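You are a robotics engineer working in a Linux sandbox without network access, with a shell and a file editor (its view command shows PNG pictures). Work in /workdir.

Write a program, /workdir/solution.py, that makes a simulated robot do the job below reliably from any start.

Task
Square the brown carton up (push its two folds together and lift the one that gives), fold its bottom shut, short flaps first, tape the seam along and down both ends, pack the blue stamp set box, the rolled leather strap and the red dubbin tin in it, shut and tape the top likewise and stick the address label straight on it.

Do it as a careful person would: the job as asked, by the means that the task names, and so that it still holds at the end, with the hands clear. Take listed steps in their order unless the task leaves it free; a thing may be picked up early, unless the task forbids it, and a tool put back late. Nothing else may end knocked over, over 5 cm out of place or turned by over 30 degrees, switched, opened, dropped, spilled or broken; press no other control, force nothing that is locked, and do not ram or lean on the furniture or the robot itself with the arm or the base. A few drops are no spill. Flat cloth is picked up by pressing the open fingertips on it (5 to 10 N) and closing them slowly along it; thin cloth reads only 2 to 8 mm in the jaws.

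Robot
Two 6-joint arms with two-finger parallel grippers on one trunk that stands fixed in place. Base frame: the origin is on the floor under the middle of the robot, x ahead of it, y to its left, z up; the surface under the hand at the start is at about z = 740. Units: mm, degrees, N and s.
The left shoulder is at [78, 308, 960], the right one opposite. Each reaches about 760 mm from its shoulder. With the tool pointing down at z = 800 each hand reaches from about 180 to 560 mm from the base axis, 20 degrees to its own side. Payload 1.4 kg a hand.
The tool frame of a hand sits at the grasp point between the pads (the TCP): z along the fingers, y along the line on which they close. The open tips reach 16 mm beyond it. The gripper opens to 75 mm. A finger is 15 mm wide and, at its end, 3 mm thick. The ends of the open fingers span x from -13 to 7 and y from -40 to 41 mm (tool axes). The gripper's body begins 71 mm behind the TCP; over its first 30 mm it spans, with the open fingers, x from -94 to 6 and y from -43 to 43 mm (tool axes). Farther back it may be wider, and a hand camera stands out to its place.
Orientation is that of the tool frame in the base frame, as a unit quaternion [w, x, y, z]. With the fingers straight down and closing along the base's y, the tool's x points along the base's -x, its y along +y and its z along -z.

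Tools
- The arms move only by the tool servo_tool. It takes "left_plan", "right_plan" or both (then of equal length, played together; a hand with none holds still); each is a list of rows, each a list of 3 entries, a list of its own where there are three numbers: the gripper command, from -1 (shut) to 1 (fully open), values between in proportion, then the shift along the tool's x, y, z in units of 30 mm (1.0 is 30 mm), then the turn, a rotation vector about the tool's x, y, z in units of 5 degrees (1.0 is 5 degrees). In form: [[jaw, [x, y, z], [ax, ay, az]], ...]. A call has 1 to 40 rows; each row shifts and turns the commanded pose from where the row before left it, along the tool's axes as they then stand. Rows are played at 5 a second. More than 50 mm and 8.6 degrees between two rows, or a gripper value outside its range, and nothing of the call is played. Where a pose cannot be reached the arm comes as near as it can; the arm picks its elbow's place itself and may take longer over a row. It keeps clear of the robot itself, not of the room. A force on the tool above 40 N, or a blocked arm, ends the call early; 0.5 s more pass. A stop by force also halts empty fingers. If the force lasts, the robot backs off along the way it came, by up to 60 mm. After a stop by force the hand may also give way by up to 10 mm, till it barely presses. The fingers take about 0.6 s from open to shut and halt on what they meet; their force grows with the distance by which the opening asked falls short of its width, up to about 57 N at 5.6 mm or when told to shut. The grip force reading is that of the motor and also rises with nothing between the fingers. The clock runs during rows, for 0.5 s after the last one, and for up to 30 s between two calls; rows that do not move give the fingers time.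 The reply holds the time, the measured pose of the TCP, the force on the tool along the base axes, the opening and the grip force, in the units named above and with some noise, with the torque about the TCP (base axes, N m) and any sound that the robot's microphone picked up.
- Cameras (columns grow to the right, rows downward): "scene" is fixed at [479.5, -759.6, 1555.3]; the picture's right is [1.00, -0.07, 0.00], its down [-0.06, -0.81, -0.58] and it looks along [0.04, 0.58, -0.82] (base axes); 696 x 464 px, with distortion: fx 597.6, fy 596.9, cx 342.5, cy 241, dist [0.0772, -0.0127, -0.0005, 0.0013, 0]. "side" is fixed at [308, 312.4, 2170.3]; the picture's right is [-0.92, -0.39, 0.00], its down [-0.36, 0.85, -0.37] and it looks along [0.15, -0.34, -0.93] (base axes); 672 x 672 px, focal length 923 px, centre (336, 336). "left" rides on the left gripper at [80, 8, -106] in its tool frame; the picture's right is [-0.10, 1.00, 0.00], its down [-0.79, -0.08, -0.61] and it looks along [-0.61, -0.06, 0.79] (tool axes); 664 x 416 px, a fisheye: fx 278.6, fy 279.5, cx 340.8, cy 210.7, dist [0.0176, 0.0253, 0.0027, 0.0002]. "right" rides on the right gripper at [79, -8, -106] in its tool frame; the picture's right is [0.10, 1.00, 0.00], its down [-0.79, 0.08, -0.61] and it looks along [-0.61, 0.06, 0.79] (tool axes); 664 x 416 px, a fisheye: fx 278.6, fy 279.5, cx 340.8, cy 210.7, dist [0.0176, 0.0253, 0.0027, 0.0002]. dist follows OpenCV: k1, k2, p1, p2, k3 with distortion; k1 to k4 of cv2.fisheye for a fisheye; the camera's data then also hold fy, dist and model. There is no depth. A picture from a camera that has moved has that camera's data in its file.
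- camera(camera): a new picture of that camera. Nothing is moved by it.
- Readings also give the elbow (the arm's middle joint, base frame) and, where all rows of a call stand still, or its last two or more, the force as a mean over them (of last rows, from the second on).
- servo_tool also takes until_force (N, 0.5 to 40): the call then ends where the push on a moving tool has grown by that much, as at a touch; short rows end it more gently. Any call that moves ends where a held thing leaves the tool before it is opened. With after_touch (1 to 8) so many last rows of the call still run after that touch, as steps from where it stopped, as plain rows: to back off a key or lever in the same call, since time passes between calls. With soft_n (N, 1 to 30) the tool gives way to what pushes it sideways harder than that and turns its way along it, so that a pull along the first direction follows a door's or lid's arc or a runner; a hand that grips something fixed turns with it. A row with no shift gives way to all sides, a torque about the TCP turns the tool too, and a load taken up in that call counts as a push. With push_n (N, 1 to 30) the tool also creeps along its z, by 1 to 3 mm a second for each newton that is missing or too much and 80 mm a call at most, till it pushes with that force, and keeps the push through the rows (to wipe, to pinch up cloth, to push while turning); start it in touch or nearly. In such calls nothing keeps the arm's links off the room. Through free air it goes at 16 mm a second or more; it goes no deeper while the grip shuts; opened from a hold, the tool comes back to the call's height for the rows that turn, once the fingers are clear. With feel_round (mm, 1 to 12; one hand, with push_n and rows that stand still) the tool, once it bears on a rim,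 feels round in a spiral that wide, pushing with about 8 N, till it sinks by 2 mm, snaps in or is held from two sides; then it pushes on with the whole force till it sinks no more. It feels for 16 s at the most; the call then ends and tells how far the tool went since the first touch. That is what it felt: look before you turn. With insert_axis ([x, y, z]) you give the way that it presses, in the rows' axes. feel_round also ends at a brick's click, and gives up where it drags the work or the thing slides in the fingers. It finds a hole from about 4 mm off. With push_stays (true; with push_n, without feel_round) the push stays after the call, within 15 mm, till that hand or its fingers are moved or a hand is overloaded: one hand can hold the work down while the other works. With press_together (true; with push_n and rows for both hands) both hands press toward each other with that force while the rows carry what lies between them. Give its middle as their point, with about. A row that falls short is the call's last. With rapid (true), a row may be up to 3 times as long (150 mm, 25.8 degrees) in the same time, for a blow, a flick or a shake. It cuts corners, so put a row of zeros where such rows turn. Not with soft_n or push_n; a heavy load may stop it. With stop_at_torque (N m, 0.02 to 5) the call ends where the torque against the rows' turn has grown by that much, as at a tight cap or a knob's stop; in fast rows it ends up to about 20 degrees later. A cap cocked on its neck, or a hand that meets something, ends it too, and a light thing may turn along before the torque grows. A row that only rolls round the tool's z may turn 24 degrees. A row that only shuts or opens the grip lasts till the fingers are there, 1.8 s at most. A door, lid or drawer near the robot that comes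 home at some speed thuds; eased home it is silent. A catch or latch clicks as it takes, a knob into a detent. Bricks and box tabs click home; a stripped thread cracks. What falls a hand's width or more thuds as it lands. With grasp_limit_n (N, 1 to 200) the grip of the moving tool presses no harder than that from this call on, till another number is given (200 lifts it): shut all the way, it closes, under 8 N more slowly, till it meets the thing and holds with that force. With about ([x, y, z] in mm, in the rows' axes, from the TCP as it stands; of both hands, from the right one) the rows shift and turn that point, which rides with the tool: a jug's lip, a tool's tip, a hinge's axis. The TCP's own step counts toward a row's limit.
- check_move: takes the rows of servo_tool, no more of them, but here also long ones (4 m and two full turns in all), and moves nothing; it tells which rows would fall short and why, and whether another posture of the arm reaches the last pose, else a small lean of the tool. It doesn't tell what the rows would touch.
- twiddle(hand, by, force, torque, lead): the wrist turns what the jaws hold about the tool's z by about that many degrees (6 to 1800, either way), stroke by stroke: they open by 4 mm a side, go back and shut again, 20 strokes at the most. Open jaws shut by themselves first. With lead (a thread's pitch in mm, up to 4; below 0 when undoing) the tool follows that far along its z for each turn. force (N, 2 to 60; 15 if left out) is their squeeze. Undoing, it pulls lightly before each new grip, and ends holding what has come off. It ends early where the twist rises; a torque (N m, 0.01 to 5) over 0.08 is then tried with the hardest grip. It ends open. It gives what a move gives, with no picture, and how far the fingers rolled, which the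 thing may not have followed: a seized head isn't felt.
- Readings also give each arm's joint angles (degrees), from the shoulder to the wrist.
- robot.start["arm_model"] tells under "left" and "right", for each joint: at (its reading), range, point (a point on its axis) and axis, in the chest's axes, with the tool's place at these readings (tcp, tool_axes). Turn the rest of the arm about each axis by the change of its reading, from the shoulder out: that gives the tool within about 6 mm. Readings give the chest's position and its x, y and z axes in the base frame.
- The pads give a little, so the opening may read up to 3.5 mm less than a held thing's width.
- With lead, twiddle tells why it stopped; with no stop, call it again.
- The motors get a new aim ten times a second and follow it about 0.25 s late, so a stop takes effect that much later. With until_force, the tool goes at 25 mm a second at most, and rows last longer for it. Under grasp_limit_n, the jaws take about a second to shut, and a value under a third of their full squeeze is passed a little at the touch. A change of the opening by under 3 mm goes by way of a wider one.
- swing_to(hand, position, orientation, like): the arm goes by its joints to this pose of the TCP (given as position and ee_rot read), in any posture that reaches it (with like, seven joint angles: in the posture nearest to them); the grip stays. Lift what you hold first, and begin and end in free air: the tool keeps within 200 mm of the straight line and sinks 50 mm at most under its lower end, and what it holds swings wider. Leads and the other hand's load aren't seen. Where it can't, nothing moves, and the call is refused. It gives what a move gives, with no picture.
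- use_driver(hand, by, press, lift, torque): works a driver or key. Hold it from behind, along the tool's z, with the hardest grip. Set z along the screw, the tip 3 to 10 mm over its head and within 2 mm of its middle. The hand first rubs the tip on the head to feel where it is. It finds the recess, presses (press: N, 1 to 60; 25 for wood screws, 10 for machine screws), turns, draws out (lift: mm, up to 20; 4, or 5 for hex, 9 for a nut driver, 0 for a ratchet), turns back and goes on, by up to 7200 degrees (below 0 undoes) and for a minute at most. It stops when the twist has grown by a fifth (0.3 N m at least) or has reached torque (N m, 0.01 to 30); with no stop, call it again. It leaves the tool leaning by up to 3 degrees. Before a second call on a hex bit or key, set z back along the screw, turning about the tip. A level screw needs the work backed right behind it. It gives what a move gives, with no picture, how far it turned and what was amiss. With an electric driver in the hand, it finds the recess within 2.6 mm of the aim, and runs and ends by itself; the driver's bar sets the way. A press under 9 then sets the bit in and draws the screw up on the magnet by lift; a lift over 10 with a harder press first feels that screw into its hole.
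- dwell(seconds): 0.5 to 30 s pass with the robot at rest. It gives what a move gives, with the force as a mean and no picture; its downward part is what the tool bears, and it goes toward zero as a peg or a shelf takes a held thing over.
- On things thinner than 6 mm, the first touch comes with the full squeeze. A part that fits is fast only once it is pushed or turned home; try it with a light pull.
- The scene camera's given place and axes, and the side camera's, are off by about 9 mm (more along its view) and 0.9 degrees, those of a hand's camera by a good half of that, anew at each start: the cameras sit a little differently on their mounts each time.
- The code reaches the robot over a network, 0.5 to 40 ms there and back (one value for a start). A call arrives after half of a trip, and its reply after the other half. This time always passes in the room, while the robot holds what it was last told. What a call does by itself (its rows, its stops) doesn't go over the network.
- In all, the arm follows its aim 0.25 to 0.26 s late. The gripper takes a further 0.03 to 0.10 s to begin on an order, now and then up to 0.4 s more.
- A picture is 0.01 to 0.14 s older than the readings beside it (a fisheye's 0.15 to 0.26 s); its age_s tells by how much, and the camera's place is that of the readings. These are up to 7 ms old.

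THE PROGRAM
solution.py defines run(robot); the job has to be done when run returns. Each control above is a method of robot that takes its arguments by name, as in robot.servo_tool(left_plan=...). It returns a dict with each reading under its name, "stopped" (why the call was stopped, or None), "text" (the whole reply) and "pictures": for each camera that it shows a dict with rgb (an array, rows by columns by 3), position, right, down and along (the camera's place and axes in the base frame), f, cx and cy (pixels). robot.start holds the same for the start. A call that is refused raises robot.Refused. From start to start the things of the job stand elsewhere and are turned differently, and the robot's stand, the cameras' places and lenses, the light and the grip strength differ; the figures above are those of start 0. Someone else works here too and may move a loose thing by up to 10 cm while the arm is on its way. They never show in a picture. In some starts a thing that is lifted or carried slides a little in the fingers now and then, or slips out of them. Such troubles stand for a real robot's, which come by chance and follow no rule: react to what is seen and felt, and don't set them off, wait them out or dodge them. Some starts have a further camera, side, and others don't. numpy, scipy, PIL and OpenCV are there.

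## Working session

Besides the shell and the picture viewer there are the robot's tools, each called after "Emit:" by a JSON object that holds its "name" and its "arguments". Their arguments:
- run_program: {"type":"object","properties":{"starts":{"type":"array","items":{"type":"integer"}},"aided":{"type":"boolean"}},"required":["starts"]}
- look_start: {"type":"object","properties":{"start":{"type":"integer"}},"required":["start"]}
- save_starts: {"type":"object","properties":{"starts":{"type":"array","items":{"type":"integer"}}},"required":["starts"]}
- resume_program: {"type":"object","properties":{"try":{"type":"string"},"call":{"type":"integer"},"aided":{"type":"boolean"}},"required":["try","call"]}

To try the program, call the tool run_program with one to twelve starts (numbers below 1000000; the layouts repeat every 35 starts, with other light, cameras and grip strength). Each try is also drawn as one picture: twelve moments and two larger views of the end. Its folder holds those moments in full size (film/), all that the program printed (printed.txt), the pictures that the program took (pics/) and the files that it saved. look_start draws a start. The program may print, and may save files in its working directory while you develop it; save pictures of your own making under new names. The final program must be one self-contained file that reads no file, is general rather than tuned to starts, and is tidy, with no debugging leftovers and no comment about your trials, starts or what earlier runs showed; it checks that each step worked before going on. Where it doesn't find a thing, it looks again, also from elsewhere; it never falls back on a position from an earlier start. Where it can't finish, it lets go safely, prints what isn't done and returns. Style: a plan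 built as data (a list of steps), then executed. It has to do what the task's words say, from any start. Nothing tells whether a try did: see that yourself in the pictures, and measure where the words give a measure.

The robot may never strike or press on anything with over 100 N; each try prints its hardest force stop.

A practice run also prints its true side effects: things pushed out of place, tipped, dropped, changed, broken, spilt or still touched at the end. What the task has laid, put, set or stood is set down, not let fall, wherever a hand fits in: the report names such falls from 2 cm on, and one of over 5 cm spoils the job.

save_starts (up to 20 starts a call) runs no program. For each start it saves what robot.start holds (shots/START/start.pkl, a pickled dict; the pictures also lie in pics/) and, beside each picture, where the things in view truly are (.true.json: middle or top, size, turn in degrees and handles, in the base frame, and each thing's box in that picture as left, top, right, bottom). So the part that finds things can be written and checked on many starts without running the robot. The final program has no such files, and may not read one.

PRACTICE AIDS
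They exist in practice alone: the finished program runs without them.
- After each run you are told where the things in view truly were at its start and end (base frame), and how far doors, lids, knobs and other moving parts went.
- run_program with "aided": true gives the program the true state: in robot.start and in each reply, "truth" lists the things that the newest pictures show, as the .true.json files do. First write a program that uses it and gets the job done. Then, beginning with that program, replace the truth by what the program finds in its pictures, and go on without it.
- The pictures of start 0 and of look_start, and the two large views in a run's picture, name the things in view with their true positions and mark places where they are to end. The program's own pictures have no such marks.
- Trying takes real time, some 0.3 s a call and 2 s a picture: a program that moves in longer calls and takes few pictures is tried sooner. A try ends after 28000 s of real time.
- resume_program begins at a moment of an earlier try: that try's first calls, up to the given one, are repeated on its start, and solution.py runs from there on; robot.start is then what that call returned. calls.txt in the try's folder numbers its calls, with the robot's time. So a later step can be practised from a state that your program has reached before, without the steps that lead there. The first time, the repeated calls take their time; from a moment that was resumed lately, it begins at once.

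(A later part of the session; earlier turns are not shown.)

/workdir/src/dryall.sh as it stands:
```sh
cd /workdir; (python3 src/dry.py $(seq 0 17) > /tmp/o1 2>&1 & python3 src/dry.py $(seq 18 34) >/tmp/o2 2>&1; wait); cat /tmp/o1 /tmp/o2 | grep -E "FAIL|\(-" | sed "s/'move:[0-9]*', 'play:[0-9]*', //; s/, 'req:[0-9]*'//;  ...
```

```bash
cd /workdir; cat src/f_job.py
```

```text
from e_see import *
# ---------------------------------------------------------------------------------------------- looking about

# Stops of the left and right hand: x, y, z, yaw, pitch, roll.
SURVEY = [((330, 200, 960, 0, 0, 0), (330, -330, 960, 0, 0, 0)), ((380, 200, 900, 0, 0, 45), (400, -300, 900, 0, 0, -45)),
          ((380, 220, 900, 0, 0, -50), (400, -300, 900, 0, 0, 60)), ((420, 280, 920, 25, 25, 0), (420, -130, 930, 35, 10, 0)),
          ((470, 220, 930, 0, 25, 0), (470, -230, 1000, 60, 35, 0)), ((480, 150, 900, 0, 45, 60), (500, -300, 920, 30, 35, -70)),
          ((400, 80, 930, -30, 10, 0), (480, -420, 920, -10, 25, 0)), ((480, -70, 950, -45, 35, 0), (330, -520, 950, -20, 0, 0)),
          ((450, -30, 920, -90, 30, 0), (380, -500, 920, -75, 30, 0)), ((440, -150, 990, -60, 45, 0), (440, -560, 940, -10, 22, 0)),
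          ((480, -80, 960, -60, 40, -50), (400, -480, 880, 0, 0, 90))]
# Where a thing is sought when it is not where it was last seen: the middle and the reach of (x, y, yaw).
HAUNTS = {'flat carton': ((450, -130, 0), (200, 240, 35)), 'tape gun': ((480, -520, 10), (200, 260, 70)),
          'label': ((570, 110, -10), (200, 240, 55)), 'tray': ((400, 120, 0), (200, 240, 30)),
          'stamp set box': ((440, 20, 0), (230, 380, 90)), 'dubbin tin': ((420, 20, 0), (230, 380, 0)),
          'leather strap': ((420, 20, 0), (230, 380, 0))}
WORK = np.array([475.0, -240, 27])  # where both hands reach all round the carton
TURNING = np.array([465.0, -275, 8])
PACKING = np.array([472.0, -274, 28])
SIGHT = turn(Y, 16) @ shift(-80, 0, 106)  # the tool, from a line of sight that passes the fingers


class Job:
    """The rig, and what is known about the things on the table."""

    def __init__(self, robot):
        self.rig = Rig(robot)
        self.left, self.right = self.rig.arms
        self.shapes, self.places = dict(SHAPES), {}
        self.guises = {name: [shape] for name, shape in dict(SHAPES, carton=OPENED).items()}  # how each thing may be lying
        self.holding, self.grasp, self.homes = {}, {}, {}

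    def note(self, name, place, shape=None):
        self.shapes[name] = shape or self.shapes[name]
        self.places[name] = np.array(place, float)
        self.rig.room[name] = self.shapes[name].blocks(self.places[name])

    def frame(self, name):
        return self.shapes[name].frame(self.places[name])

    def hold(self, arm, name, grasp, body):
        self.holding[arm], self.grasp[arm], arm.held = name, grasp, carry(inv(grasp), body)
        self.guises[name] = [SHAPES[name], *GUISES.get(name, ())]
        self.rig.room.pop(name, None)

    def let_go(self, arm):
        """Notes that what a hand held now lies under it."""
        name, T = self.holding.pop(arm), arm.here @ inv(self.grasp[arm])
        arm.held, arm.weight = NOTHING, NO_FORCE
        self.note(name, np.r_[origin(T)[:2], yaw_of(T)])

    def behind_carton(self, points, eyes):
        line = points[..., None, :] + unit(eyes - points)[..., None, :] * np.arange(20, 320, 12)[:, None]
        return off_blocks(vec(*np.moveaxis(line, -1, 0), 6), self.rig.room.get('carton', [])).min(-1) < 0

    def rest(self, arm):
        self.rig.travel(arm, shift(290, 400 if arm is self.left else -450, 980) @ aim(0, 10))

    def watch(self, arm, target, distance=260, slant=20, side=0 * Z, away_from=None):
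        """Turns a hand's camera on a point: from near where the hand is, from one side, or from well away from a place."""
        yaw, pitch, roll, share = every(np.arange(-120, 121, 15), slant + np.array([0, -12, 12, 24]), (0, -40, 40), (1, 0.85, 1.2))
        eyes = pose(target) @ aim(yaw, pitch, roll) @ shift(z=-distance * share)
        poses = eyes @ SIGHT
        cost = norm(arm.joints(poses) - arm.q) / 12 + np.abs(pitch - slant) / 4 + np.abs(share - 1) * 20
        cost += 30 * self.behind_carton(target, origin(eyes)) + 150 * (eyes[:, :3, 2] @ side)
        if away_from is not None:
            cost -= np.minimum(norm(origin(poses) - away_from), 200) / 8
        self.rig.travel(arm, poses[self.rig.choose(arm, poses[:, None], cost, opening=75)], None if arm.held.size else 75)

    def match(self, shape, views, guess, reach, tries):
        """Fits a shape in the views that show most of where it may be. Gives how sure the fit is, and the place."""
        def best(points):
            return sorted(views, key=lambda v: -np.multiply(*v.sample(v.open, points[None])).mean())[:6]
        if tries > 400:
            area = patch(*(guess[:2] + np.outer(np.linspace(-1, 1, 5), reach[:2])).T, TABLE + 30)
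            guess, reach = shape.fit(best(area), guess, reach, tries), np.minimum(reach, 15)
        corners = shape.outline(guess)[:, 0]
        views = [v for v in best(corners) if isinstance(shape, Carton) or not self.behind_carton(corners.mean(0), origin(v.T))]
        if not views:
            return 0, guess
        place = shape.fit(views, guess, reach)
        edges, colour = shape.evidence(place, views)
        return min(1.5 * edges, colour) if shape.marks else edges, place

    def search(self, name, views, guess, reach, tries=400, least=0.42):
        """Tells whether a thing is within reach of a guessed place, and notes where."""
        best = least
        for shape in self.guises[name]:
            sureness, place = self.match(shape, views, np.array(guess, float), np.array(reach, float), tries)
            if sureness > best:
                self.note(name, place, shape)
                best = sureness
            if best > 0.8:
                break
        return best > least

    def zones(self, name):
        """Where to seek a thing, the likeliest place first: a guess, a reach and a number of tries for each."""
        before = self.places.get(name)
        if name == 'carton':
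            zones = [(before, (25, 25, 10, 12, 6, 6, 6, 6), 400), (before, (120, 120, 35, 12, 3, 3, 3, 3), 3000)]
            if self.shapes[name] is OPENED:
                return zones + [(np.r_[before[:3], 45, np.zeros(4)], (120, 150, 35, 45, 0, 0, 0, 0), 3000)]
            return zones + [(before, (30, 30, 12, 6, 60, 60, 60, 60), 3000)]
        middle, wide = HAUNTS[name]
        spin = 180 if len(self.guises[name]) > 1 else wide[2]
        near = [(before, np.minimum(wide, (20, 20, 8)), 400), (before, (130, 130, spin), 3000)]
        return near * (before is not None) + [(middle, (*wide[:2], spin), 3000)]

    def find(self, name, arms, views=None):
        """Looks for a thing where it was, then wherever it may be, then from elsewhere. Tells how far it has moved."""
        before, zones = self.places.get(name), self.zones(name)
        for attempt in range(4):
            views = views or [study(v) for v in self.rig.look(*arms)]
            if any(self.search(name, views, *zone) for zone in zones):
                moved = self.places[name] - (self.places[name] if before is None else before)
                return norm(moved[:3] * [1, 1, 2])
            target = zones[-1 if attempt > 1 else 0][0][:2]
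            for arm in arms if attempt < 3 else ():
                self.watch(arm, np.r_[target, TABLE + 40], 360, 30, away_from=origin(arm.goal))
            views = None
        raise Failed(f'the {name} is nowhere to be seen')

    def find_again(self, name):
        """Looks for a thing if it has been lost."""
        if name not in self.rig.room:
            x, y, _ = self.places[name]
            arm = self.left if y > 0 else self.right
            self.watch(arm, vec(x, y, TABLE + 40), 300, 10)
            self.find(name, [arm])

    def approach(self, name, arms, go):
        """Lets go() bring the hands up to a thing until the thing proves to be still in its place. Gives what go() gives."""
        for _ in range(4):
            go()
            ready = [arm.goal for arm in arms]
            if self.find(name, arms) < 10 and all(arm.goal is T for arm, T in zip(arms, ready)):
                return go()
        raise Failed(f'the {name} keeps moving')

    def find_carton(self):
        for arm in self.rig.arms:
            self.watch(arm, origin(self.frame('carton')), 380, 45)
        self.find('carton', self.rig.arms)
        return self.places['carton']


def survey(job):
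    rig, views = job.rig, []
    for number, stops in enumerate(SURVEY):
        ways = {arm: np.linspace(*arm.joints(np.array([arm.goal, shift(*stop[:3]) @ aim(*stop[3:])])), 6)[1:]
                for arm, stop in zip(rig.arms, stops)}
        rig.move({arm: arm.true_tool(q, arm.loads(), arm.flaws) for arm, q in ways.items()}, step=45)
        views += rig.look(*rig.arms, fixed=number in (0, 8))
    support = calibrate(rig, views)
    require(np.median(support) > 60, 'the cameras do not agree')
    views = [study(v) for v in views]
    for name in HAUNTS:
        job.find(name, [job.right if HAUNTS[name][0][1] < 0 else job.left], views)


# ----------------------------------------------------------------------------------- squaring and turning over

def clear_spot(job):
    """Where the carton can be opened and leant over without touching anything, as near the work place as can be."""
    x, y, yaw = job.places['flat carton']
    spots = vec(*every(np.clip(x, 430, 480) + np.array([0, -20]), y - np.arange(40, 171, 10), np.clip(yaw + np.arange(-20, 21, 10), 0, 20)))
    leant = OPENED.outline(np.c_[spots, np.tile([-45, 0, 0, 0, 0], (len(spots), 1))]).reshape(len(spots), -1, 3)
    others = [b for name in HAUNTS if name != 'flat carton' for b in job.rig.room[name]]
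    gaps = off_blocks(np.pad(leant, ((0, 0), (0, 0), (0, 1))), others).min(-1)
    return spots[np.argmax(np.minimum(gaps, 35) * 10 - norm((spots - WORK) * [1, 1, 3]))]


def upper_fold(angle):
    """Where the right fold is, from the middle of the wall on the table, when the end walls have risen by the angle."""
    return shift(0, -(LONG - 2) - (2 * WIDE - 4) * cos(angle), 4 + (2 * WIDE - 4) * sin(angle))


# The end walls' angle, the share of the way to the clear spot, the fingertips' gap to the folds and their height over them,
# the right hand's lean away from the carton, and how far its finger reaches down past the fold.
OPENING = np.array([(2, 0, 9, 60, 25, 0), (2, 0, 9, 14, 25, 0), (2, 0, 8, 1, 25, 0), (2, 0, -2, 0, 25, 0), (9, 0, -3, 0, 25, 0),
                    (25, 0, -3, 0, 22, 0), (42, 0, -3, 0, 15, 0), (60, 0, -3, 0, 6, 1), (70, 0, -3, 2, 0, 2), (80, .5, -3, 2, -5, 3),
                    (90, 1, -3, 2, -10, 4), (93, 1, -2, 2, -25, 9), *((angle, 1, 0, 3, -38, 17) for angle in (95, 108, 122, 136))])


def square_up(job):
    for height, force in ((0, 22), (1.5, 25), (-1.5, 25), (3, 28), (0, 28)):
        if 'carton' in job.places and job.find_carton()[3] < 13:
            return
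        push_folds(job, 'carton' if 'carton' in job.places else 'flat carton', height, force)
    raise Failed('the carton does not stay square')


def opening_paths(job, name, height):
    """Each hand's way and opening. A flat fold gives only if it is pushed right between its layers, so one fingertip
    pushes while the other slides on the table and sets the height. As the right fold rises, the finger rolls over it."""
    rig, (angle, share, gap, lift, lean, depth) = job.rig, OPENING.T
    start = job.places[name][:3].copy()
    if name == 'carton':
        start[:2], ajar = origin(OPENED.parts(job.places[name])[NEAR])[:2], 90 - job.places[name][3]
        if ajar > 4.5:
            angle, lean, depth = np.maximum(angle, ajar), np.minimum(lean, 6), np.maximum(depth, 12)
    x, y, yaw = (start + np.outer(share, clear_spot(job) - start)).T
    more, pitch, twist = (a[:, None] for a in every((0, -6, 7, -11), (12, 22, 32, 42, 50), (0, 15, 30, -15, -30)))
    cost = (np.abs(more) * 1.5 + pitch / 3 + np.maximum(twist / 4, -twist))[:, 0]
    feeder = [(T, halves + 12) for T, halves in rig.room['label']]
    flap = [block(spot(x, y, TABLE, yaw) @ upper_fold(angle), (-145, -5, -10), (-60, 245, 12))]
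    risen = np.clip((OPENING[:, 0] - 42) / 48, 0, 1)  # once the right hand is up over the tape gun, it straightens
    hands = {job.left: (-1, shift(0, LONG - 2 + gap, 4 + lift + 6 * (OPENING[:, 0] > 65)), 37, 0, 4, 0, feeder),
             job.right: (1, shift(0, -gap, height + lift) @ upper_fold(angle), lean, depth, 10 + height, risen, flap)}
    ways, openings = {}, {}
    for arm, (side, fold, lean, depth, level, straight, frail) in hands.items():
        axes = (turn(X, side * (lean + more * (1 - straight))) @ shift(0, -0.3 * depth, -depth)
                @ aim(-side * twist * (1 - straight), pitch + (20 - pitch) * straight))
        ahead, higher, slope = side * axes[:, :1, 1, 0], axes[:, :1, 2, 0], np.abs(axes[:, :1, 2, 1])
        corner = np.clip(ahead * 100, -7.5, 7.5)  # of the fingertip's edge, the point that meets the fold first
        spans = np.clip((level - higher * corner - 7.5 * np.abs(higher)) / (slope + 1e-9), 6, 40 if np.min(depth) == 0 else 6)
        paths = spot(x, y, TABLE, yaw) @ fold @ axes @ shift(-corner, -side * spans / 2) @ BY_TIP
        best = rig.choose(arm, paths, cost, opening=spans[0, 0] - 6, touching=4, graze=8, ignore=[name], also=frail, other=NOTHING)
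        ways[arm], openings[arm] = paths[best], spans[best, 0] - 6
    return ways, openings


def push_folds(job, name, height, force):
    """Pushes the folds together, and lifts the right one if it gives."""
    rig, left, right = job.rig, job.left, job.right

    def come():
        ways, openings = opening_paths(job, name, height)
        for arm in rig.arms:
            rig.travel(arm, ways[arm][0], openings[arm])
        return ways

    def go(part, push, left_down, right_down, step):
        """Tells by how much the hands are too far apart: they are held back unless the fold gives."""
        pushes = {left: -0.7 * push * along - left_down * Z, right: push * along - right_down * Z}
        rig.move({arm: path[part] for arm, path in ways.items()}, pushes, step=step)
        return (change(left.goal, left.here) - change(right.goal, right.here))[:3] @ along
    ways = job.approach(name, rig.arms, come)
    along = job.frame(name)[:3, 1]
    if name == 'flat carton':
        del rig.room[name]
        job.note('carton', np.r_[apply(job.frame(name), -WIDE * Y)[:2], job.places[name][2], 88, np.zeros(4)], OPENED)
    rig.move({arm: path[1] for arm, path in ways.items()}, step=25, settle=1)
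    rig.move({arm: path[2] for arm, path in ways.items()}, step=6, settle=1)
    apart = [go(*part) for part in ((3, 5, 4, 4, 3), (3, force, 9, 1, 4), (4, force, 9, 0, 4), (4, 7, 6, 0, 4), (slice(5, 7), 7, 6, 0, 8))]
    if min(apart) < -25 or apart[-1] > apart[1] + 12:
        go(slice(5, 2, -1), 2, 4, 0, 8)
        go(slice(2, None, -1), 0, 0, 0, 15)
        return
    go(7, 4, 4, 0, 8)
    go(slice(8, 13), 3, 0, 2, 10)
    job.note('carton', np.r_[clear_spot(job), np.zeros(5)])
    lean_over(job, ways[right][12:])


def lean_over(job, arc):
    """Bearing on the upper fold, bends the end walls well past upright, so that they spring back to square."""
    rig, left, right = job.rig, job.left, job.right
    along = job.frame('carton')[:3, 1]
    rig.move({}, {right: 2.5 * along - 7 * Z})
    rig.move({left: [pose(30 * along + 25 * Z) @ left.goal, pose(170 * along + 100 * Z) @ left.goal]}, {left: 0 * Z}, step=30)
    rig.move({right: arc[1:]}, step=10)
    rig.wait(5)
    rig.move({right: arc[-2::-1]}, {right: -1 * Z}, step=14)
    rig.move({right: pose(25 * Z - 45 * along) @ arc[0]}, {right: 0 * Z})


def put_carton(job, shape, destination, within=30):
    """Sees to it that the carton lies this way up at about this place."""
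    place = job.find_carton()
    if job.shapes['carton'] is not shape or norm((place[:3] - destination) * [1, 1, 3]) > within:
        carry_carton(job, shape, destination)
        place = job.find_carton()
    require(job.shapes['carton'] is shape, 'the carton has not turned over')
    job.guises['carton'] = [shape]
    require(norm((place[:3] - destination) * [1, 1, 3]) <= within, 'the carton is not in its place')


def carrying_paths(job, shape, destination):
    """The ways of both hands, and of the middles of the end walls that they squeeze."""
    rig, left, right = job.rig, job.left, job.right
    carton, place = job.shapes['carton'], job.places['carton']
    angle, lift, out, back, gap = np.array([
        (0, 0, 0, 0, 25), (0, 0, 0, 0, 10), (0, 0, 0, 0, 0), (0, 16, 0, 0, 0), (0, 18, .5, 0, 0), (0, 18, 1, 0, 0),
        *((angle, 18, 1, 0, 0) for angle in range(15, 91, 15)), (90, 18, 1, .5, 0), (90, 16, 1, 1, 0), (90, 1, 1, 1, 0),
        (90, 1, 1, 1, 3), (90, 1, 1, 1, 25)]).T
    angle, midway = (0 * angle, (place[:3] + destination) / 2) if shape is carton else (angle, TURNING)
    points = apply(inv(carton.frame(place)), carton.outline(place).reshape(-1, 3))
    x, y, yaw = (place[:3] + np.outer(out, midway - place[:3]) + np.outer(back, destination - midway)).T
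    frames = spot(x, y, TABLE + lift - apply(turn(Y, angle), points)[..., 2].min(-1), yaw) @ turn(Y, angle)
    walls = frames @ inv(carton.frame(place)) @ carton.parts(place)[[1, 3], None] @ shift(2 + gap)
    spin, tilt = every(np.arange(0, 360, 10), (15, 25, 35, 42))
    around, lean = (a[:, None] for a in every(np.arange(-10, 81, 10), (32, 29, 26)))
    pivots = turn(Y, -around) @ turn(X, lean - 0.5 * (yaw - TURNING[2])) @ aim() @ shift(2, -40, -15)
    ways = {left: walls[0] @ (turn(X, spin) @ aim(180, 90 - tilt) @ BY_TIP)[:, None], right: pose(origin(walls[1])) @ turn(Z, yaw) @ pivots}
    costs, swept = {left: tilt / 4, right: -2 * lean[:, 0]}, [block(frames, points.min(0), points.max(0))]
    context = dict(opening=75, touching=14, ignore=['carton'], also=swept, other=NOTHING)
    return {arm: T[rig.choose(arm, T, costs[arm], **context)] for arm, T in ways.items()}, origin(walls)


def carry_carton(job, shape, destination):
    """Lifts the carton by its end walls and sets it down, if need be a quarter turn on, with its near side up.

    The left hand's two fingertips turn it; one of the right hand's is the pivot.
    """
    rig, left, right = job.rig, job.left, job.right

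    def come():
        paths, walls = carrying_paths(job, shape, destination)
        for arm, path in paths.items():
            rig.travel(arm, path[0], 75)
        return paths, walls
    paths, walls = job.approach('carton', rig.arms, come)
    carton, place = job.shapes['carton'], job.places['carton']
    job.guises['carton'] = list({carton, shape})
    for first, last, force, step in ((1, 2, 0, 12), (2, 3, 0, 4), (2, 3, 12, 4), (3, 12, 12, 10), (12, 15, 12, 9), (15, 16, 0, 1), (16, 17, 0, 12)):
        inward = force * unit(walls[1, last - 1] - walls[0, last - 1])
        rig.move({arm: path[first:last] for arm, path in paths.items()}, {left: inward, right: -inward}, step=step, settle=first == 1)
    job.note('carton', np.r_[destination, place[3], place[4:] * (shape is carton)], shape)


# ------------------------------------------------------------------------------------------------ the tape gun

ROLLER = np.array([142.0, -51, 0])
GUN_BALLS = np.array([(x, -16, 0, 17) for x in range(-140, -30, 25)] + [(*p, 30) for p in circle(26, 0, 37, 11, 6)]
                     + [(105, -30, -10, 18), (140, -48, 14, 14), (140, -48, -14, 14)], float)
TAPING_GRASPS = shift(-42, -16.5, 0) @ aim(0, np.array([15]), 180)
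GUN_STAND = spot(385, -605, 769, 42) @ shift(42, 16.5)


def handle_grasps():
    """Grasps on the handle from all sides, the best first."""
    along, pitch, roll, slant, side = every((0, 20, 55), np.arange(-60, 61, 12), (0, 180), np.arange(-45, 31, 15), (0, 90, 180, 270))
    grasps = shift(-64 - along, -16.5) @ turn(X, side + slant) @ aim(0, pitch, roll)
    return grasps[np.argsort(0.3 * along + 0.6 * np.abs(pitch - 1) + roll / 10 + 2.2 * np.abs(slant))]


def ways_to_gun(T, grasps):
    """The ways in to grasps on the gun as it lies at T, and what the hand must keep clear of."""
    head = [block(T[..., None, :, :], *GUN_BOUNDS[k:k + 2]) for k in (2, 4)]
    return (T @ grasps)[..., None, :, :] @ shift(z=np.array([-75, -30, 0])), dict(opening=50, ignore=['tape gun'], also=head)


def take_gun(job, grasps):
    rig, arm = job.rig, job.right

    def come():
        paths, context = ways_to_gun(job.frame('tape gun'), grasps)
        path = paths[rig.choose(arm, paths, np.arange(len(grasps)) * 30, **context)]
        rig.travel(arm, path[0], 60)
        return path
    path = job.approach('tape gun', [arm], come)
    rig.move({arm: path[1:]}, step=20, settle=2)
    rig.jaws({arm: 0})
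    require(15 < arm.width < 40, 'the tape gun is not in the hand')
    hold_gun(job, inv(job.frame('tape gun')) @ path[-1])
    job.homes.setdefault('tape gun', job.frame('tape gun'))
    rig.move({arm: shift(z=45) @ arm.goal}, step=10)


def hold_gun(job, grasp):
    job.hold(job.right, 'tape gun', grasp, GUN_BALLS)
    job.right.weight = -4.2 * Z, apply(inv(grasp), (15, 0, 0))


def seat_of_gun(view, tool):
    """The taping grasp as it now is, from the outline of the red disc in the tape roll."""
    view.arms = NOTHING
    red = cv2.morphologyEx((study(view).colours['red'] > 0).astype(np.uint8), cv2.MORPH_OPEN, np.ones((7, 7)))
    outlines = cv2.findContours(red, cv2.RETR_EXTERNAL, cv2.CHAIN_APPROX_NONE)[0]
    require(outlines, 'the tape gun is not in the hand')
    disc, slid = cv2.convexHull(max(outlines, key=cv2.contourArea)), np.zeros(4)

    def grasp(x):
        return TAPING_GRASPS[0] @ shift(*x[:3]) @ turn(Y, x[3])

    def pixels(x):
        return view.project(apply(tool @ inv(grasp(x)), circle(37, 23.5, 37, 11, 60)))[0]

    def misfit(x):
        return np.r_[[cv2.pointPolygonTest(disc, tuple(uv), True) for uv in pixels(x)[shown]], x / (5, 1.5, 1, 8)]
    for _ in range(3):
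        shown = pixels(slid)[:, 1] > 12
        slid = least_squares(lambda x: misfit(x - 100), slid + 100, loss='soft_l1', diff_step=1e-3).x - 100
    require(shown.sum() > 10 and np.median(np.abs(misfit(slid))) < 2, 'the tape gun sits askew')
    return grasp(slid)


def check_gun(job):
    arm = job.right
    hold_gun(job, seat_of_gun(job.rig.look(arm, fixed=False)[0], arm.here))


def lay_gun(job, T):
    rig, arm = job.rig, job.right
    down = T @ job.grasp[arm]
    rig.travel(arm, shift(z=45) @ down, step=30, settle=1)
    rig.move({arm: shift(z=1) @ down}, step=8)
    require(arm.width > 15, 'the tape gun has slipped out')
    job.shapes['tape gun'] = max(job.guises['tape gun'], key=lambda shape: shape.tilt[2, :3] @ T[2, :3])
    job.let_go(arm)
    rig.jaws({arm: 50})
    rig.move({arm: down @ shift(z=-70)}, step=20)


def gun_rests(job):
    """Free places for the gun on its way: lying, about to fall onto the right side, and standing on its edge."""
    corners = np.concatenate([vec(*every(*zip(*GUN_BOUNDS[k:k + 2]))) for k in (0, 2, 4)])
    x, y, yaw = every((420, 460, 500), (-600, -560, -520), np.arange(0, 360, 20))
    for tilts in ([np.eye(4)], turn(X, [-25, 25]), [turn(X, lean) @ shape.tilt for shape in GUISES['tape gun'][:2] for lean in (-13, 13)]):
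        rests = np.concatenate([spot(x, y, TABLE - apply(tilt, corners)[:, 2].min(), yaw) @ tilt for tilt in tilts])
        balls = carry(rests, GUN_BALLS)
        on_table = (balls[..., 0] > 340) & (balls[..., 1] > -700)
        yield rests[(on_table & (off_blocks(balls, job.rig.room['carton']) > 25)).all(1)]


def bring_gun(job, target):
    """Lays the gun down at the target. If one grasp will not do, as after a fall, it is put down and grasped anew."""
    rig, arm = job.rig, job.right
    for _ in range(5):
        job.find_again('tape gun')
        if norm(change(job.frame('tape gun'), target) * [1, 1, 1, 2, 2, 2]) < 25:
            return
        paths, context = ways_to_gun(job.frame('tape gun'), handle_grasps())
        ease = rig.rate(arm, np.concatenate([paths, shift(z=45) @ paths[:, -1:]], 1), **context)
        grasps = handle_grasps()[ease > np.clip(ease.max() - 5, -6, 2)][:40]
        for rests in (target[None], *gun_rests(job)):
            down = (rests[:, None] @ grasps)[:, :, None]
            ease = rig.rate(arm, np.concatenate([down, shift(z=45) @ down, down @ shift(z=-70)], 2), opening=50, ignore=['tape gun'])
            if (ease > 2).any():
                break
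        require((ease > 2).any(), 'the tape gun lies out of reach')
        best = np.argmax(np.where(ease > 2, np.minimum(ease, 10) - 2 * np.arange(len(grasps)), -np.inf).max(1))
        take_gun(job, grasps[ease[best] > 2])
        lay_gun(job, rests[best])
        job.find('tape gun', [arm])
    raise Failed('the tape gun does not stay where it is laid')


def shove_carton(job, distance):
    """Pushes the carton along its seam by the right end wall, and turns it toward the way that it stands for work."""
    rig, right, box = job.rig, job.right, job.frame('carton')
    swing = np.clip(WORK[2] - yaw_of(box), -distance / 5, distance / 5)
    boxes = box @ shift(y=distance * np.array([0, 0, 1, 1])) @ turn(Z, swing * np.array([0, 0, 1, 1]))
    lean, pitch = (a[:, None] for a in every((0, 15, 30, 45), (0, 12, 25)))
    paths = boxes @ shift(0, -LONG - np.array([30, 7, 7, 36]), 38 - 40 * sin(lean)) @ turn(Y, -lean) @ aim(90, pitch, 180) @ BY_TIP
    panels = [(boxes @ inv(box) @ T, halves) for T, halves in rig.room['carton']]
    path = paths[rig.choose(right, paths, lean[:, 0] / 3, opening=75, touching=14, graze=12, ignore=['carton'], also=panels, other=NOTHING)]
    job.rest(job.left)
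    rig.travel(right, path[0], 75, settle=1)
    rig.move({right: path[1:3]}, {right: 2.5 * box[:3, 1]}, step=8)
    rig.move({right: path[3]}, {right: NO_FORCE})
    job.note('carton', np.r_[origin(boxes[-1])[:2], yaw_of(boxes[-1]), job.places['carton'][3:]])


def make_room(job):
    """Moves the shut carton until both hands reach all of its top and the tape gun's own place is free."""
    room, distances = job.rig.room, np.arange(0, 200, 10)
    for _ in range(4):
        job.find_carton()
        box = job.frame('carton')
        ways = pose(np.outer(distances, box[:3, 1]))
        gaps = off_blocks(carry(inv(ways) @ job.homes['tape gun'], GUN_BALLS), room['carton']).min(-1)
        walls = carry(ways @ box, np.pad(rim(WIDE, LONG, -45).reshape(-1, 3), ((0, 0), (0, 1))))
        beyond = off_blocks(walls, room['tray'] + room['label']).min(-1)
        distance = distances[np.argmax(np.minimum(gaps, 50) + np.minimum(origin(ways @ box)[:, 1], -225) + 5 * np.minimum(beyond, 20))]
        if distance <= 20:
            return
        shove_carton(job, distance)
    raise Failed('the carton does not slide')


def return_gun(job):
    for home in job.homes.values():
        require(off_blocks(carry(home, GUN_BALLS), job.rig.room['carton']).min() > 10, 'the carton is in the way')
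        bring_gun(job, home)
```

```bash
cd /workdir; (sh src/dryall.sh 20 > /tmp/dryall.txt 2>&1 &) ; cat src/c_rig.py
```

```text
from b_cam import *
# ----------------------------------------------------------------------------------------------------- motion

STIFFNESS = np.radians([300, 350, 280, 12, 12, 12])  # N m a degree
FRICTION = np.array([0.05, 0.27, 0.15, 0.68, 0.58, 1.0])  # degrees by which a moving joint trails
NOTHING = np.zeros((0, 4))
NO_FORCE = (np.zeros(3), FINGERTIP)
# An arm's flaws: nudge of its camera's mount (6), nudge of its base (6), joint offsets (6), degrees of give a N m (4).
USUAL_FLAWS = np.r_[np.zeros(18), 0.05, 0.0, 0.36, 0.75]
FLAW_SPREAD = np.r_[[5] * 3, [.5] * 3, [4] * 3, [.6] * 3, [1.0] * 3, [2.5] * 3, .1, .1, .3, .3]


class Arm:
    """One arm: where it is read, where it truly is, and what it was last told."""

    def __init__(self, name, reply):
        self.name = name
        self.chain = Chain(reply['arm_model'][name], pose(reply['chest position'], np.array(reply['chest axes']).T))
        self.flaws = USUAL_FLAWS
        self.opening, self.held, self.weight = 75.0, NOTHING, NO_FORCE
        self.read(reply)
        self.restart()

    def read(self, reply):
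        w, x, y, z = reply[self.name + '_ee_rot']
        self.reading = pose(reply[self.name + '_position'], Rotation.from_quat([x, y, z, w]).as_matrix())
        self.q = self.chain.joints(self.reading)
        self.width = reply[self.name + '_width']

    def restart(self):
        """Goes on from the reading, as the robot does after a stop."""
        self.command, self.push = self.reading, NO_FORCE
        self.trim, self.drag = np.zeros(6), np.zeros(6)
        self.goal = self.here

    def loads(self, push=None):
        force, point = push or self.push
        return [self.weight, (-force, point)]

    def stance(self, flaws):
        return nudge(pose(self.chain.base), flaws[6:12]) @ pose(-self.chain.base)

    def unread(self, q, loads, flaws):
        """The part of the joint angles that the motors do not read."""
        return flaws[12:18] + sum(self.chain.torques(q, loads)) * np.r_[0, flaws[18:], 0]

    def true_tool(self, q, loads, flaws):
        return self.stance(flaws) @ self.chain.tool(q + self.unread(q, loads, flaws))

    def true_camera(self, view, flaws):
        mount = inv(self.chain.tool(view.posture[0])) @ view.given
        return self.true_tool(*view.posture, flaws) @ mount @ nudge(np.eye(4), flaws[:6])

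    @property
    def here(self):
        return self.true_tool(self.q, self.loads(), self.flaws)

    @property
    def astray(self):
        """How far the point that pushes is from where it was sent."""
        return apply(self.here, self.push[1]) - apply(self.goal, self.push[1])

    @property
    def above(self):
        return self.astray[2]

    def joints(self, T, push=None):
        """The joint readings at which the tool is truly at T."""
        true = self.chain.joints(inv(self.stance(self.flaws)) @ T)
        return true - self.unread(true - self.flaws[12:18], self.loads(push), self.flaws)

    def balls(self, q=None, opening=None):
        q = self.q if q is None else q
        true = q + self.unread(q, self.loads(), self.flaws)
        balls = self.chain.balls(true, self.width if opening is None else opening, self.held)
        balls[..., :3] = apply(self.stance(self.flaws), balls[..., :3])
        return balls

    def orders(self, path, push, opening):
        """The openings and poses to command so that the tool follows true poses, ahead of the joints' friction and give."""
        q = self.joints(np.array([self.goal, *path]), push)
        share = np.minimum(np.arange(len(q)) / min(len(path), 5), 1)[:, None]
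        old, new = (self.chain.torques(q, self.loads(p))[1] for p in (self.push, push))
        give = (old * (1 - share) + new * share) / STIFFNESS
        openings, orders = np.linspace(self.opening, opening, len(q)), []
        for k in range(1, len(q)):
            self.drag = np.clip(self.drag + (q[k] - q[k - 1]) / 0.5, -1, 1)
            self.trim = self.trim * np.exp(-norm(q[k] - q[k - 1]) / 30)
            angles = np.clip(q[k] - give[k] + self.drag * FRICTION + self.trim, *(self.chain.limits + [[.7], [-.7]]))
            orders.append((openings[k], self.chain.tool(angles)))
        self.goal, self.push, self.opening = path[-1], push, opening
        return orders

    def rows(self, orders):
        """The rows that give these orders, each with the order that it leads up to."""
        rows = []
        for opening, target in orders:
            way = change(self.command, target)
            parts = int(max(norm(way[:3]) / 49, norm(way[3:]) / 8.5)) + 1
            for T in nudge(self.command, np.outer(np.arange(1, parts + 1) / parts, way)):
                step, self.command = change(np.eye(4), inv(self.command) @ T), T
                rows.append(([opening / 37.5 - 1, list(step[:3] / 30), list(step[3:] / 5)], (opening, T)))
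        return rows


class Rig:
    """Both arms and the cameras. Poses are true ones, and travel keeps clear of the blocks in room."""

    def __init__(self, robot):
        self.robot = robot
        self.left, self.right = self.arms = [Arm(name, robot.start) for name in ('left', 'right')]
        self.fixed = {name: np.zeros(6) for name in ('scene', 'side') if name in robot.start['pictures']}
        self.room = dict(FURNITURE)
        self.heard = ''
        self.random = np.random.default_rng(0)

    def other(self, arm):
        return self.right if arm is self.left else self.left

    def take(self, reply):
        for arm in self.arms:
            arm.read(reply)
        self.heard += f" {reply.get('heard') or ''}"
        return reply

    def wait(self, seconds):
        self.take(self.robot.dwell(seconds=seconds))

    def play(self, paths, pushes=None, openings=None, **options):
        """Leads arms along their paths together, a pose a row. A push is a force, or a force and a point of the tool."""
        pushes = {arm: (pushes or {}).get(arm, arm.push) for arm in paths}
        pushes = {arm: p if isinstance(p, tuple) else (p, FINGERTIP) for arm, p in pushes.items()}
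        for arm, path in paths.items():
            require(arm.chain.slack(arm.joints(np.array(path))).min() > -1.5, f'the {arm.name} hand cannot reach')
        self.send({arm: arm.orders(path, pushes[arm], (openings or {}).get(arm, arm.opening)) for arm, path in paths.items()}, options)

    def send(self, orders, options):
        """Gives the arms their orders. If they stop only because a flap has slid off the fingers, they go on."""
        plans = {arm: arm.rows(each) for arm, each in orders.items()}
        count = max(map(len, plans.values()))
        for arm, rows in plans.items():
            rows += arm.rows(orders[arm][-1:]) * (count - len(rows))
        for first in range(0, count, 40):
            part = {arm.name + '_plan': [row for row, _ in rows[first:first + 40]] for arm, rows in plans.items()}
            reply = self.take(self.robot.servo_tool(**part, **options))
            trouble = reply['stopped'] or next((key for key in reply if 'out of reach' in key), None)
            slid = re.search(r'row (\d+) \((\w+) hand\): the held thing left', trouble or '')
            if slid and not getattr(self, slid[2]).held.size:
                rest = {arm: [order for _, order in plans[arm][first + int(slid[1]) - 1:]] if arm in plans else [(arm.opening, arm.command)]
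                        for arm in self.arms}
                for arm in self.arms:
                    arm.command = arm.reading
                return self.send(rest, options)
            if trouble:
                for arm in self.arms if reply['stopped'] else orders:
                    arm.restart()
                raise Failed(f'the move was stopped: {trouble}')

    def move(self, goals, pushes=None, step=12, rows=1, settle=0, **options):
        """Moves arms in straight lines through their poses, by step mm a row."""
        goals = {**{arm: arm.goal for arm in pushes or {}}, **goals}
        goals = {arm: np.reshape(T, (-1, 4, 4)) for arm, T in goals.items()}
        paths = {arm: [arm.goal] for arm in goals}
        legs = max(map(len, goals.values()))
        for leg in range(legs):
            ways = {arm: change(paths[arm][-1], T[min(leg, len(T) - 1)]) for arm, T in goals.items()}
            count = max(max(norm(w[:3]) / step, norm(w[3:]) / min(step / 2, 6.5)) for w in ways.values())
            count = int(np.ceil(max(count, rows, 3 / legs if pushes else 1)))
            for arm, way in ways.items():
                paths[arm] += list(nudge(paths[arm][-1], np.outer(np.arange(1, count + 1) / count, way)))
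        self.play({arm: path[1:] for arm, path in paths.items()}, pushes, **options)
        self.settle(goals, settle)

    def settle(self, arms, tries=2):
        """Trims the commands until the hands, in free air, are where they were sent."""
        for _ in range(tries):
            off = [arm for arm in arms if norm(change(arm.here, arm.goal) * [1, 1, 1, 1.5, 1.5, 1.5]) > 1.8]
            for arm in off:
                error = arm.joints(arm.goal) - arm.q
                arm.trim = arm.trim + error
            if off:
                self.play({arm: [arm.goal] for arm in off})

    def feel_down(self, arm, T, step):
        """Lowers a hand toward a pose in short steps, until something bears it."""
        way, free = change(arm.goal, T), arm.above
        count = int(np.ceil(-way[2] / step))
        for stop in nudge(arm.goal, np.outer(np.arange(1, count + 1) / count, way)):
            self.move({arm: stop})
            if arm.above - free > 4.5:
                self.move({arm: shift(z=arm.above - free - 1) @ stop})
                return

    def jaws(self, openings, force=200):
        for arm, opening in openings.items():
            arm.opening = opening
        self.move({arm: arm.goal for arm in openings}, rows=4 if force == 200 else 7, grasp_limit_n=force)

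    def gaps(self, arm, q, opening=None, touching=0, graze=0, ignore=(), also=(), other=None):
        """The arm's gaps to each thing in the room and to the other arm; its first balls may be touching things."""
        balls = arm.balls(q, opening)
        groups = [group for name, group in self.room.items() if name not in ignore] + [also]
        gaps = [off_blocks(balls[..., touching:, :], group).min(-1) + graze for group in groups]
        other = self.other(arm).balls() if other is None else other
        return vec(*gaps, off_balls(balls, other).min(-1) - 28 if other.size else np.inf)

    def rate(self, arm, paths, **context):
        """How comfortably the arm does each of some paths: under zero, it cannot."""
        q = arm.joints(paths)
        slack = arm.chain.slack(q).min(-1)
        ease = np.minimum(1.5 * (slack - 2), 25)
        fit = slack > 0
        if fit.any():
            ease[fit] = np.minimum(ease[fit], self.gaps(arm, q[fit], **context).min((-2, -1)))
        return np.where(fit, ease, ease - 100)

    def choose(self, arm, paths, cost=0, **context):
        """The number of the path that suits the arm best."""
        ease = self.rate(arm, paths, **context)
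        require(ease.max() > -10, f'the {arm.name} hand has no room to work')
        return np.argmax(np.where(ease >= min(ease.max(), 2), ease - cost, -np.inf))

    def route(self, arm, goal, opening):
        """A way by the joints to the goal that keeps clear of everything, found on a random roadmap."""
        ends = arm.joints(np.array([arm.goal, goal]))
        require(arm.chain.slack(ends[1]) > 0, f'the {arm.name} hand cannot reach')
        weights = np.array([7, 7, 6, 4, 3, 1.5])

        def gaps(q):
            return np.concatenate([self.gaps(arm, q, width) for width in sorted({arm.opening, opening})], -1)

        def free(q):
            wanted = (end_gaps + 0.1 * norm((q[:, None] - ends) * weights)[..., None]).min(1)
            return (gaps(q) > np.minimum(wanted, 20)).all(-1)

        def line(a, b, step):
            return np.linspace(a, b, int(norm((b - a) * weights) / step) + 2)
        nodes, shut, end_gaps = ends, [], np.minimum(gaps(ends), 22) - 3
        for spread in (0, 12, 20, 30, 45):
            new = ends[0] + self.random.random((5 * spread, 1)) * (ends[1] - ends[0])
            new = new + self.random.normal(0, spread, new.shape) * [.6, .8, 1, 1.4, 1, 1]
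            if spread:
                nodes = np.r_[nodes, new[(arm.chain.slack(new) > 3) & free(new)]]
            lengths = (norm((nodes[:, None] - nodes) * weights) + 30) ** (1.15 if spread else 1)
            for _ in range(150):
                for i, j in shut:
                    lengths[i, j] = lengths[j, i] = np.inf
                before = shortest_path(lengths, indices=0, return_predecessors=True)[1]
                if before[1] < 0:
                    break
                stops = [1]
                while stops[0]:
                    stops.insert(0, before[stops[0]])
                legs = list(zip(stops, stops[1:]))
                bad = [(i, j) for i, j in legs if not free(line(nodes[i], nodes[j], 12)).all()]
                if not bad:
                    return np.concatenate([line(nodes[i], nodes[j], 4)[1:] for i, j in legs])
                shut += bad
        raise Failed(f'the {arm.name} hand finds no free way')

    def travel(self, arm, goal, opening=None, step=45, settle=0):
        """Takes a hand through free air to a pose, setting its opening on the way."""
        opening = arm.opening if opening is None else opening
        way = arm.true_tool(self.route(arm, goal, opening), arm.loads(), arm.flaws)
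        path = [arm.goal]
        for T in way[:-1]:
            d = change(path[-1], T)
            if max(norm(d[:3]) / (step - 5), norm(d[3:]) / 6) > 1:
                path.append(T)
        arm.opening = opening
        self.play({arm: path[1:] + [goal]}, {arm: NO_FORCE})
        self.settle([arm], settle)

    def withdraw(self, arm):
        """Takes the load off a hand and draws it back or up, whichever way is freest."""
        arm.goal, arm.trim = arm.here, np.zeros(6)
        ways = unit(np.array([Z, Z - arm.goal[:3, 2], -arm.goal[:3, 2]]))
        paths = pose(ways[:, None] * np.arange(0, 81, 10)[:, None]) @ arm.goal
        q = arm.joints(paths)
        reached = np.minimum.accumulate(arm.chain.slack(q) > min(arm.chain.slack(arm.q) - 0.5, 4), 1)
        best = np.argmax(np.where(reached, np.minimum(self.gaps(arm, q).min(-1), 30), 0).sum(1))
        self.move({arm: paths[best, max(reached[best].sum() - 1, 0)]}, {arm: NO_FORCE})

    def look(self, *arms, fixed=True):
        """Pictures from the cameras of these arms and from the fixed ones."""
        if arms:
            self.wait(0.5)
        views = []
        for source in [*arms, *(self.fixed if fixed else ())]:
            name = getattr(source, 'name', source)
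            view = View(name, self.robot.camera(camera=name)['pictures'][name])
            if source in arms:
                view.posture = source.q, source.loads()
                view.T = source.true_camera(view, source.flaws)
            else:
                view.T = nudge(view.given, self.fixed[name])
            view.arms = np.concatenate([arm.balls() for arm in self.arms])
            views.append(view)
        return views
```

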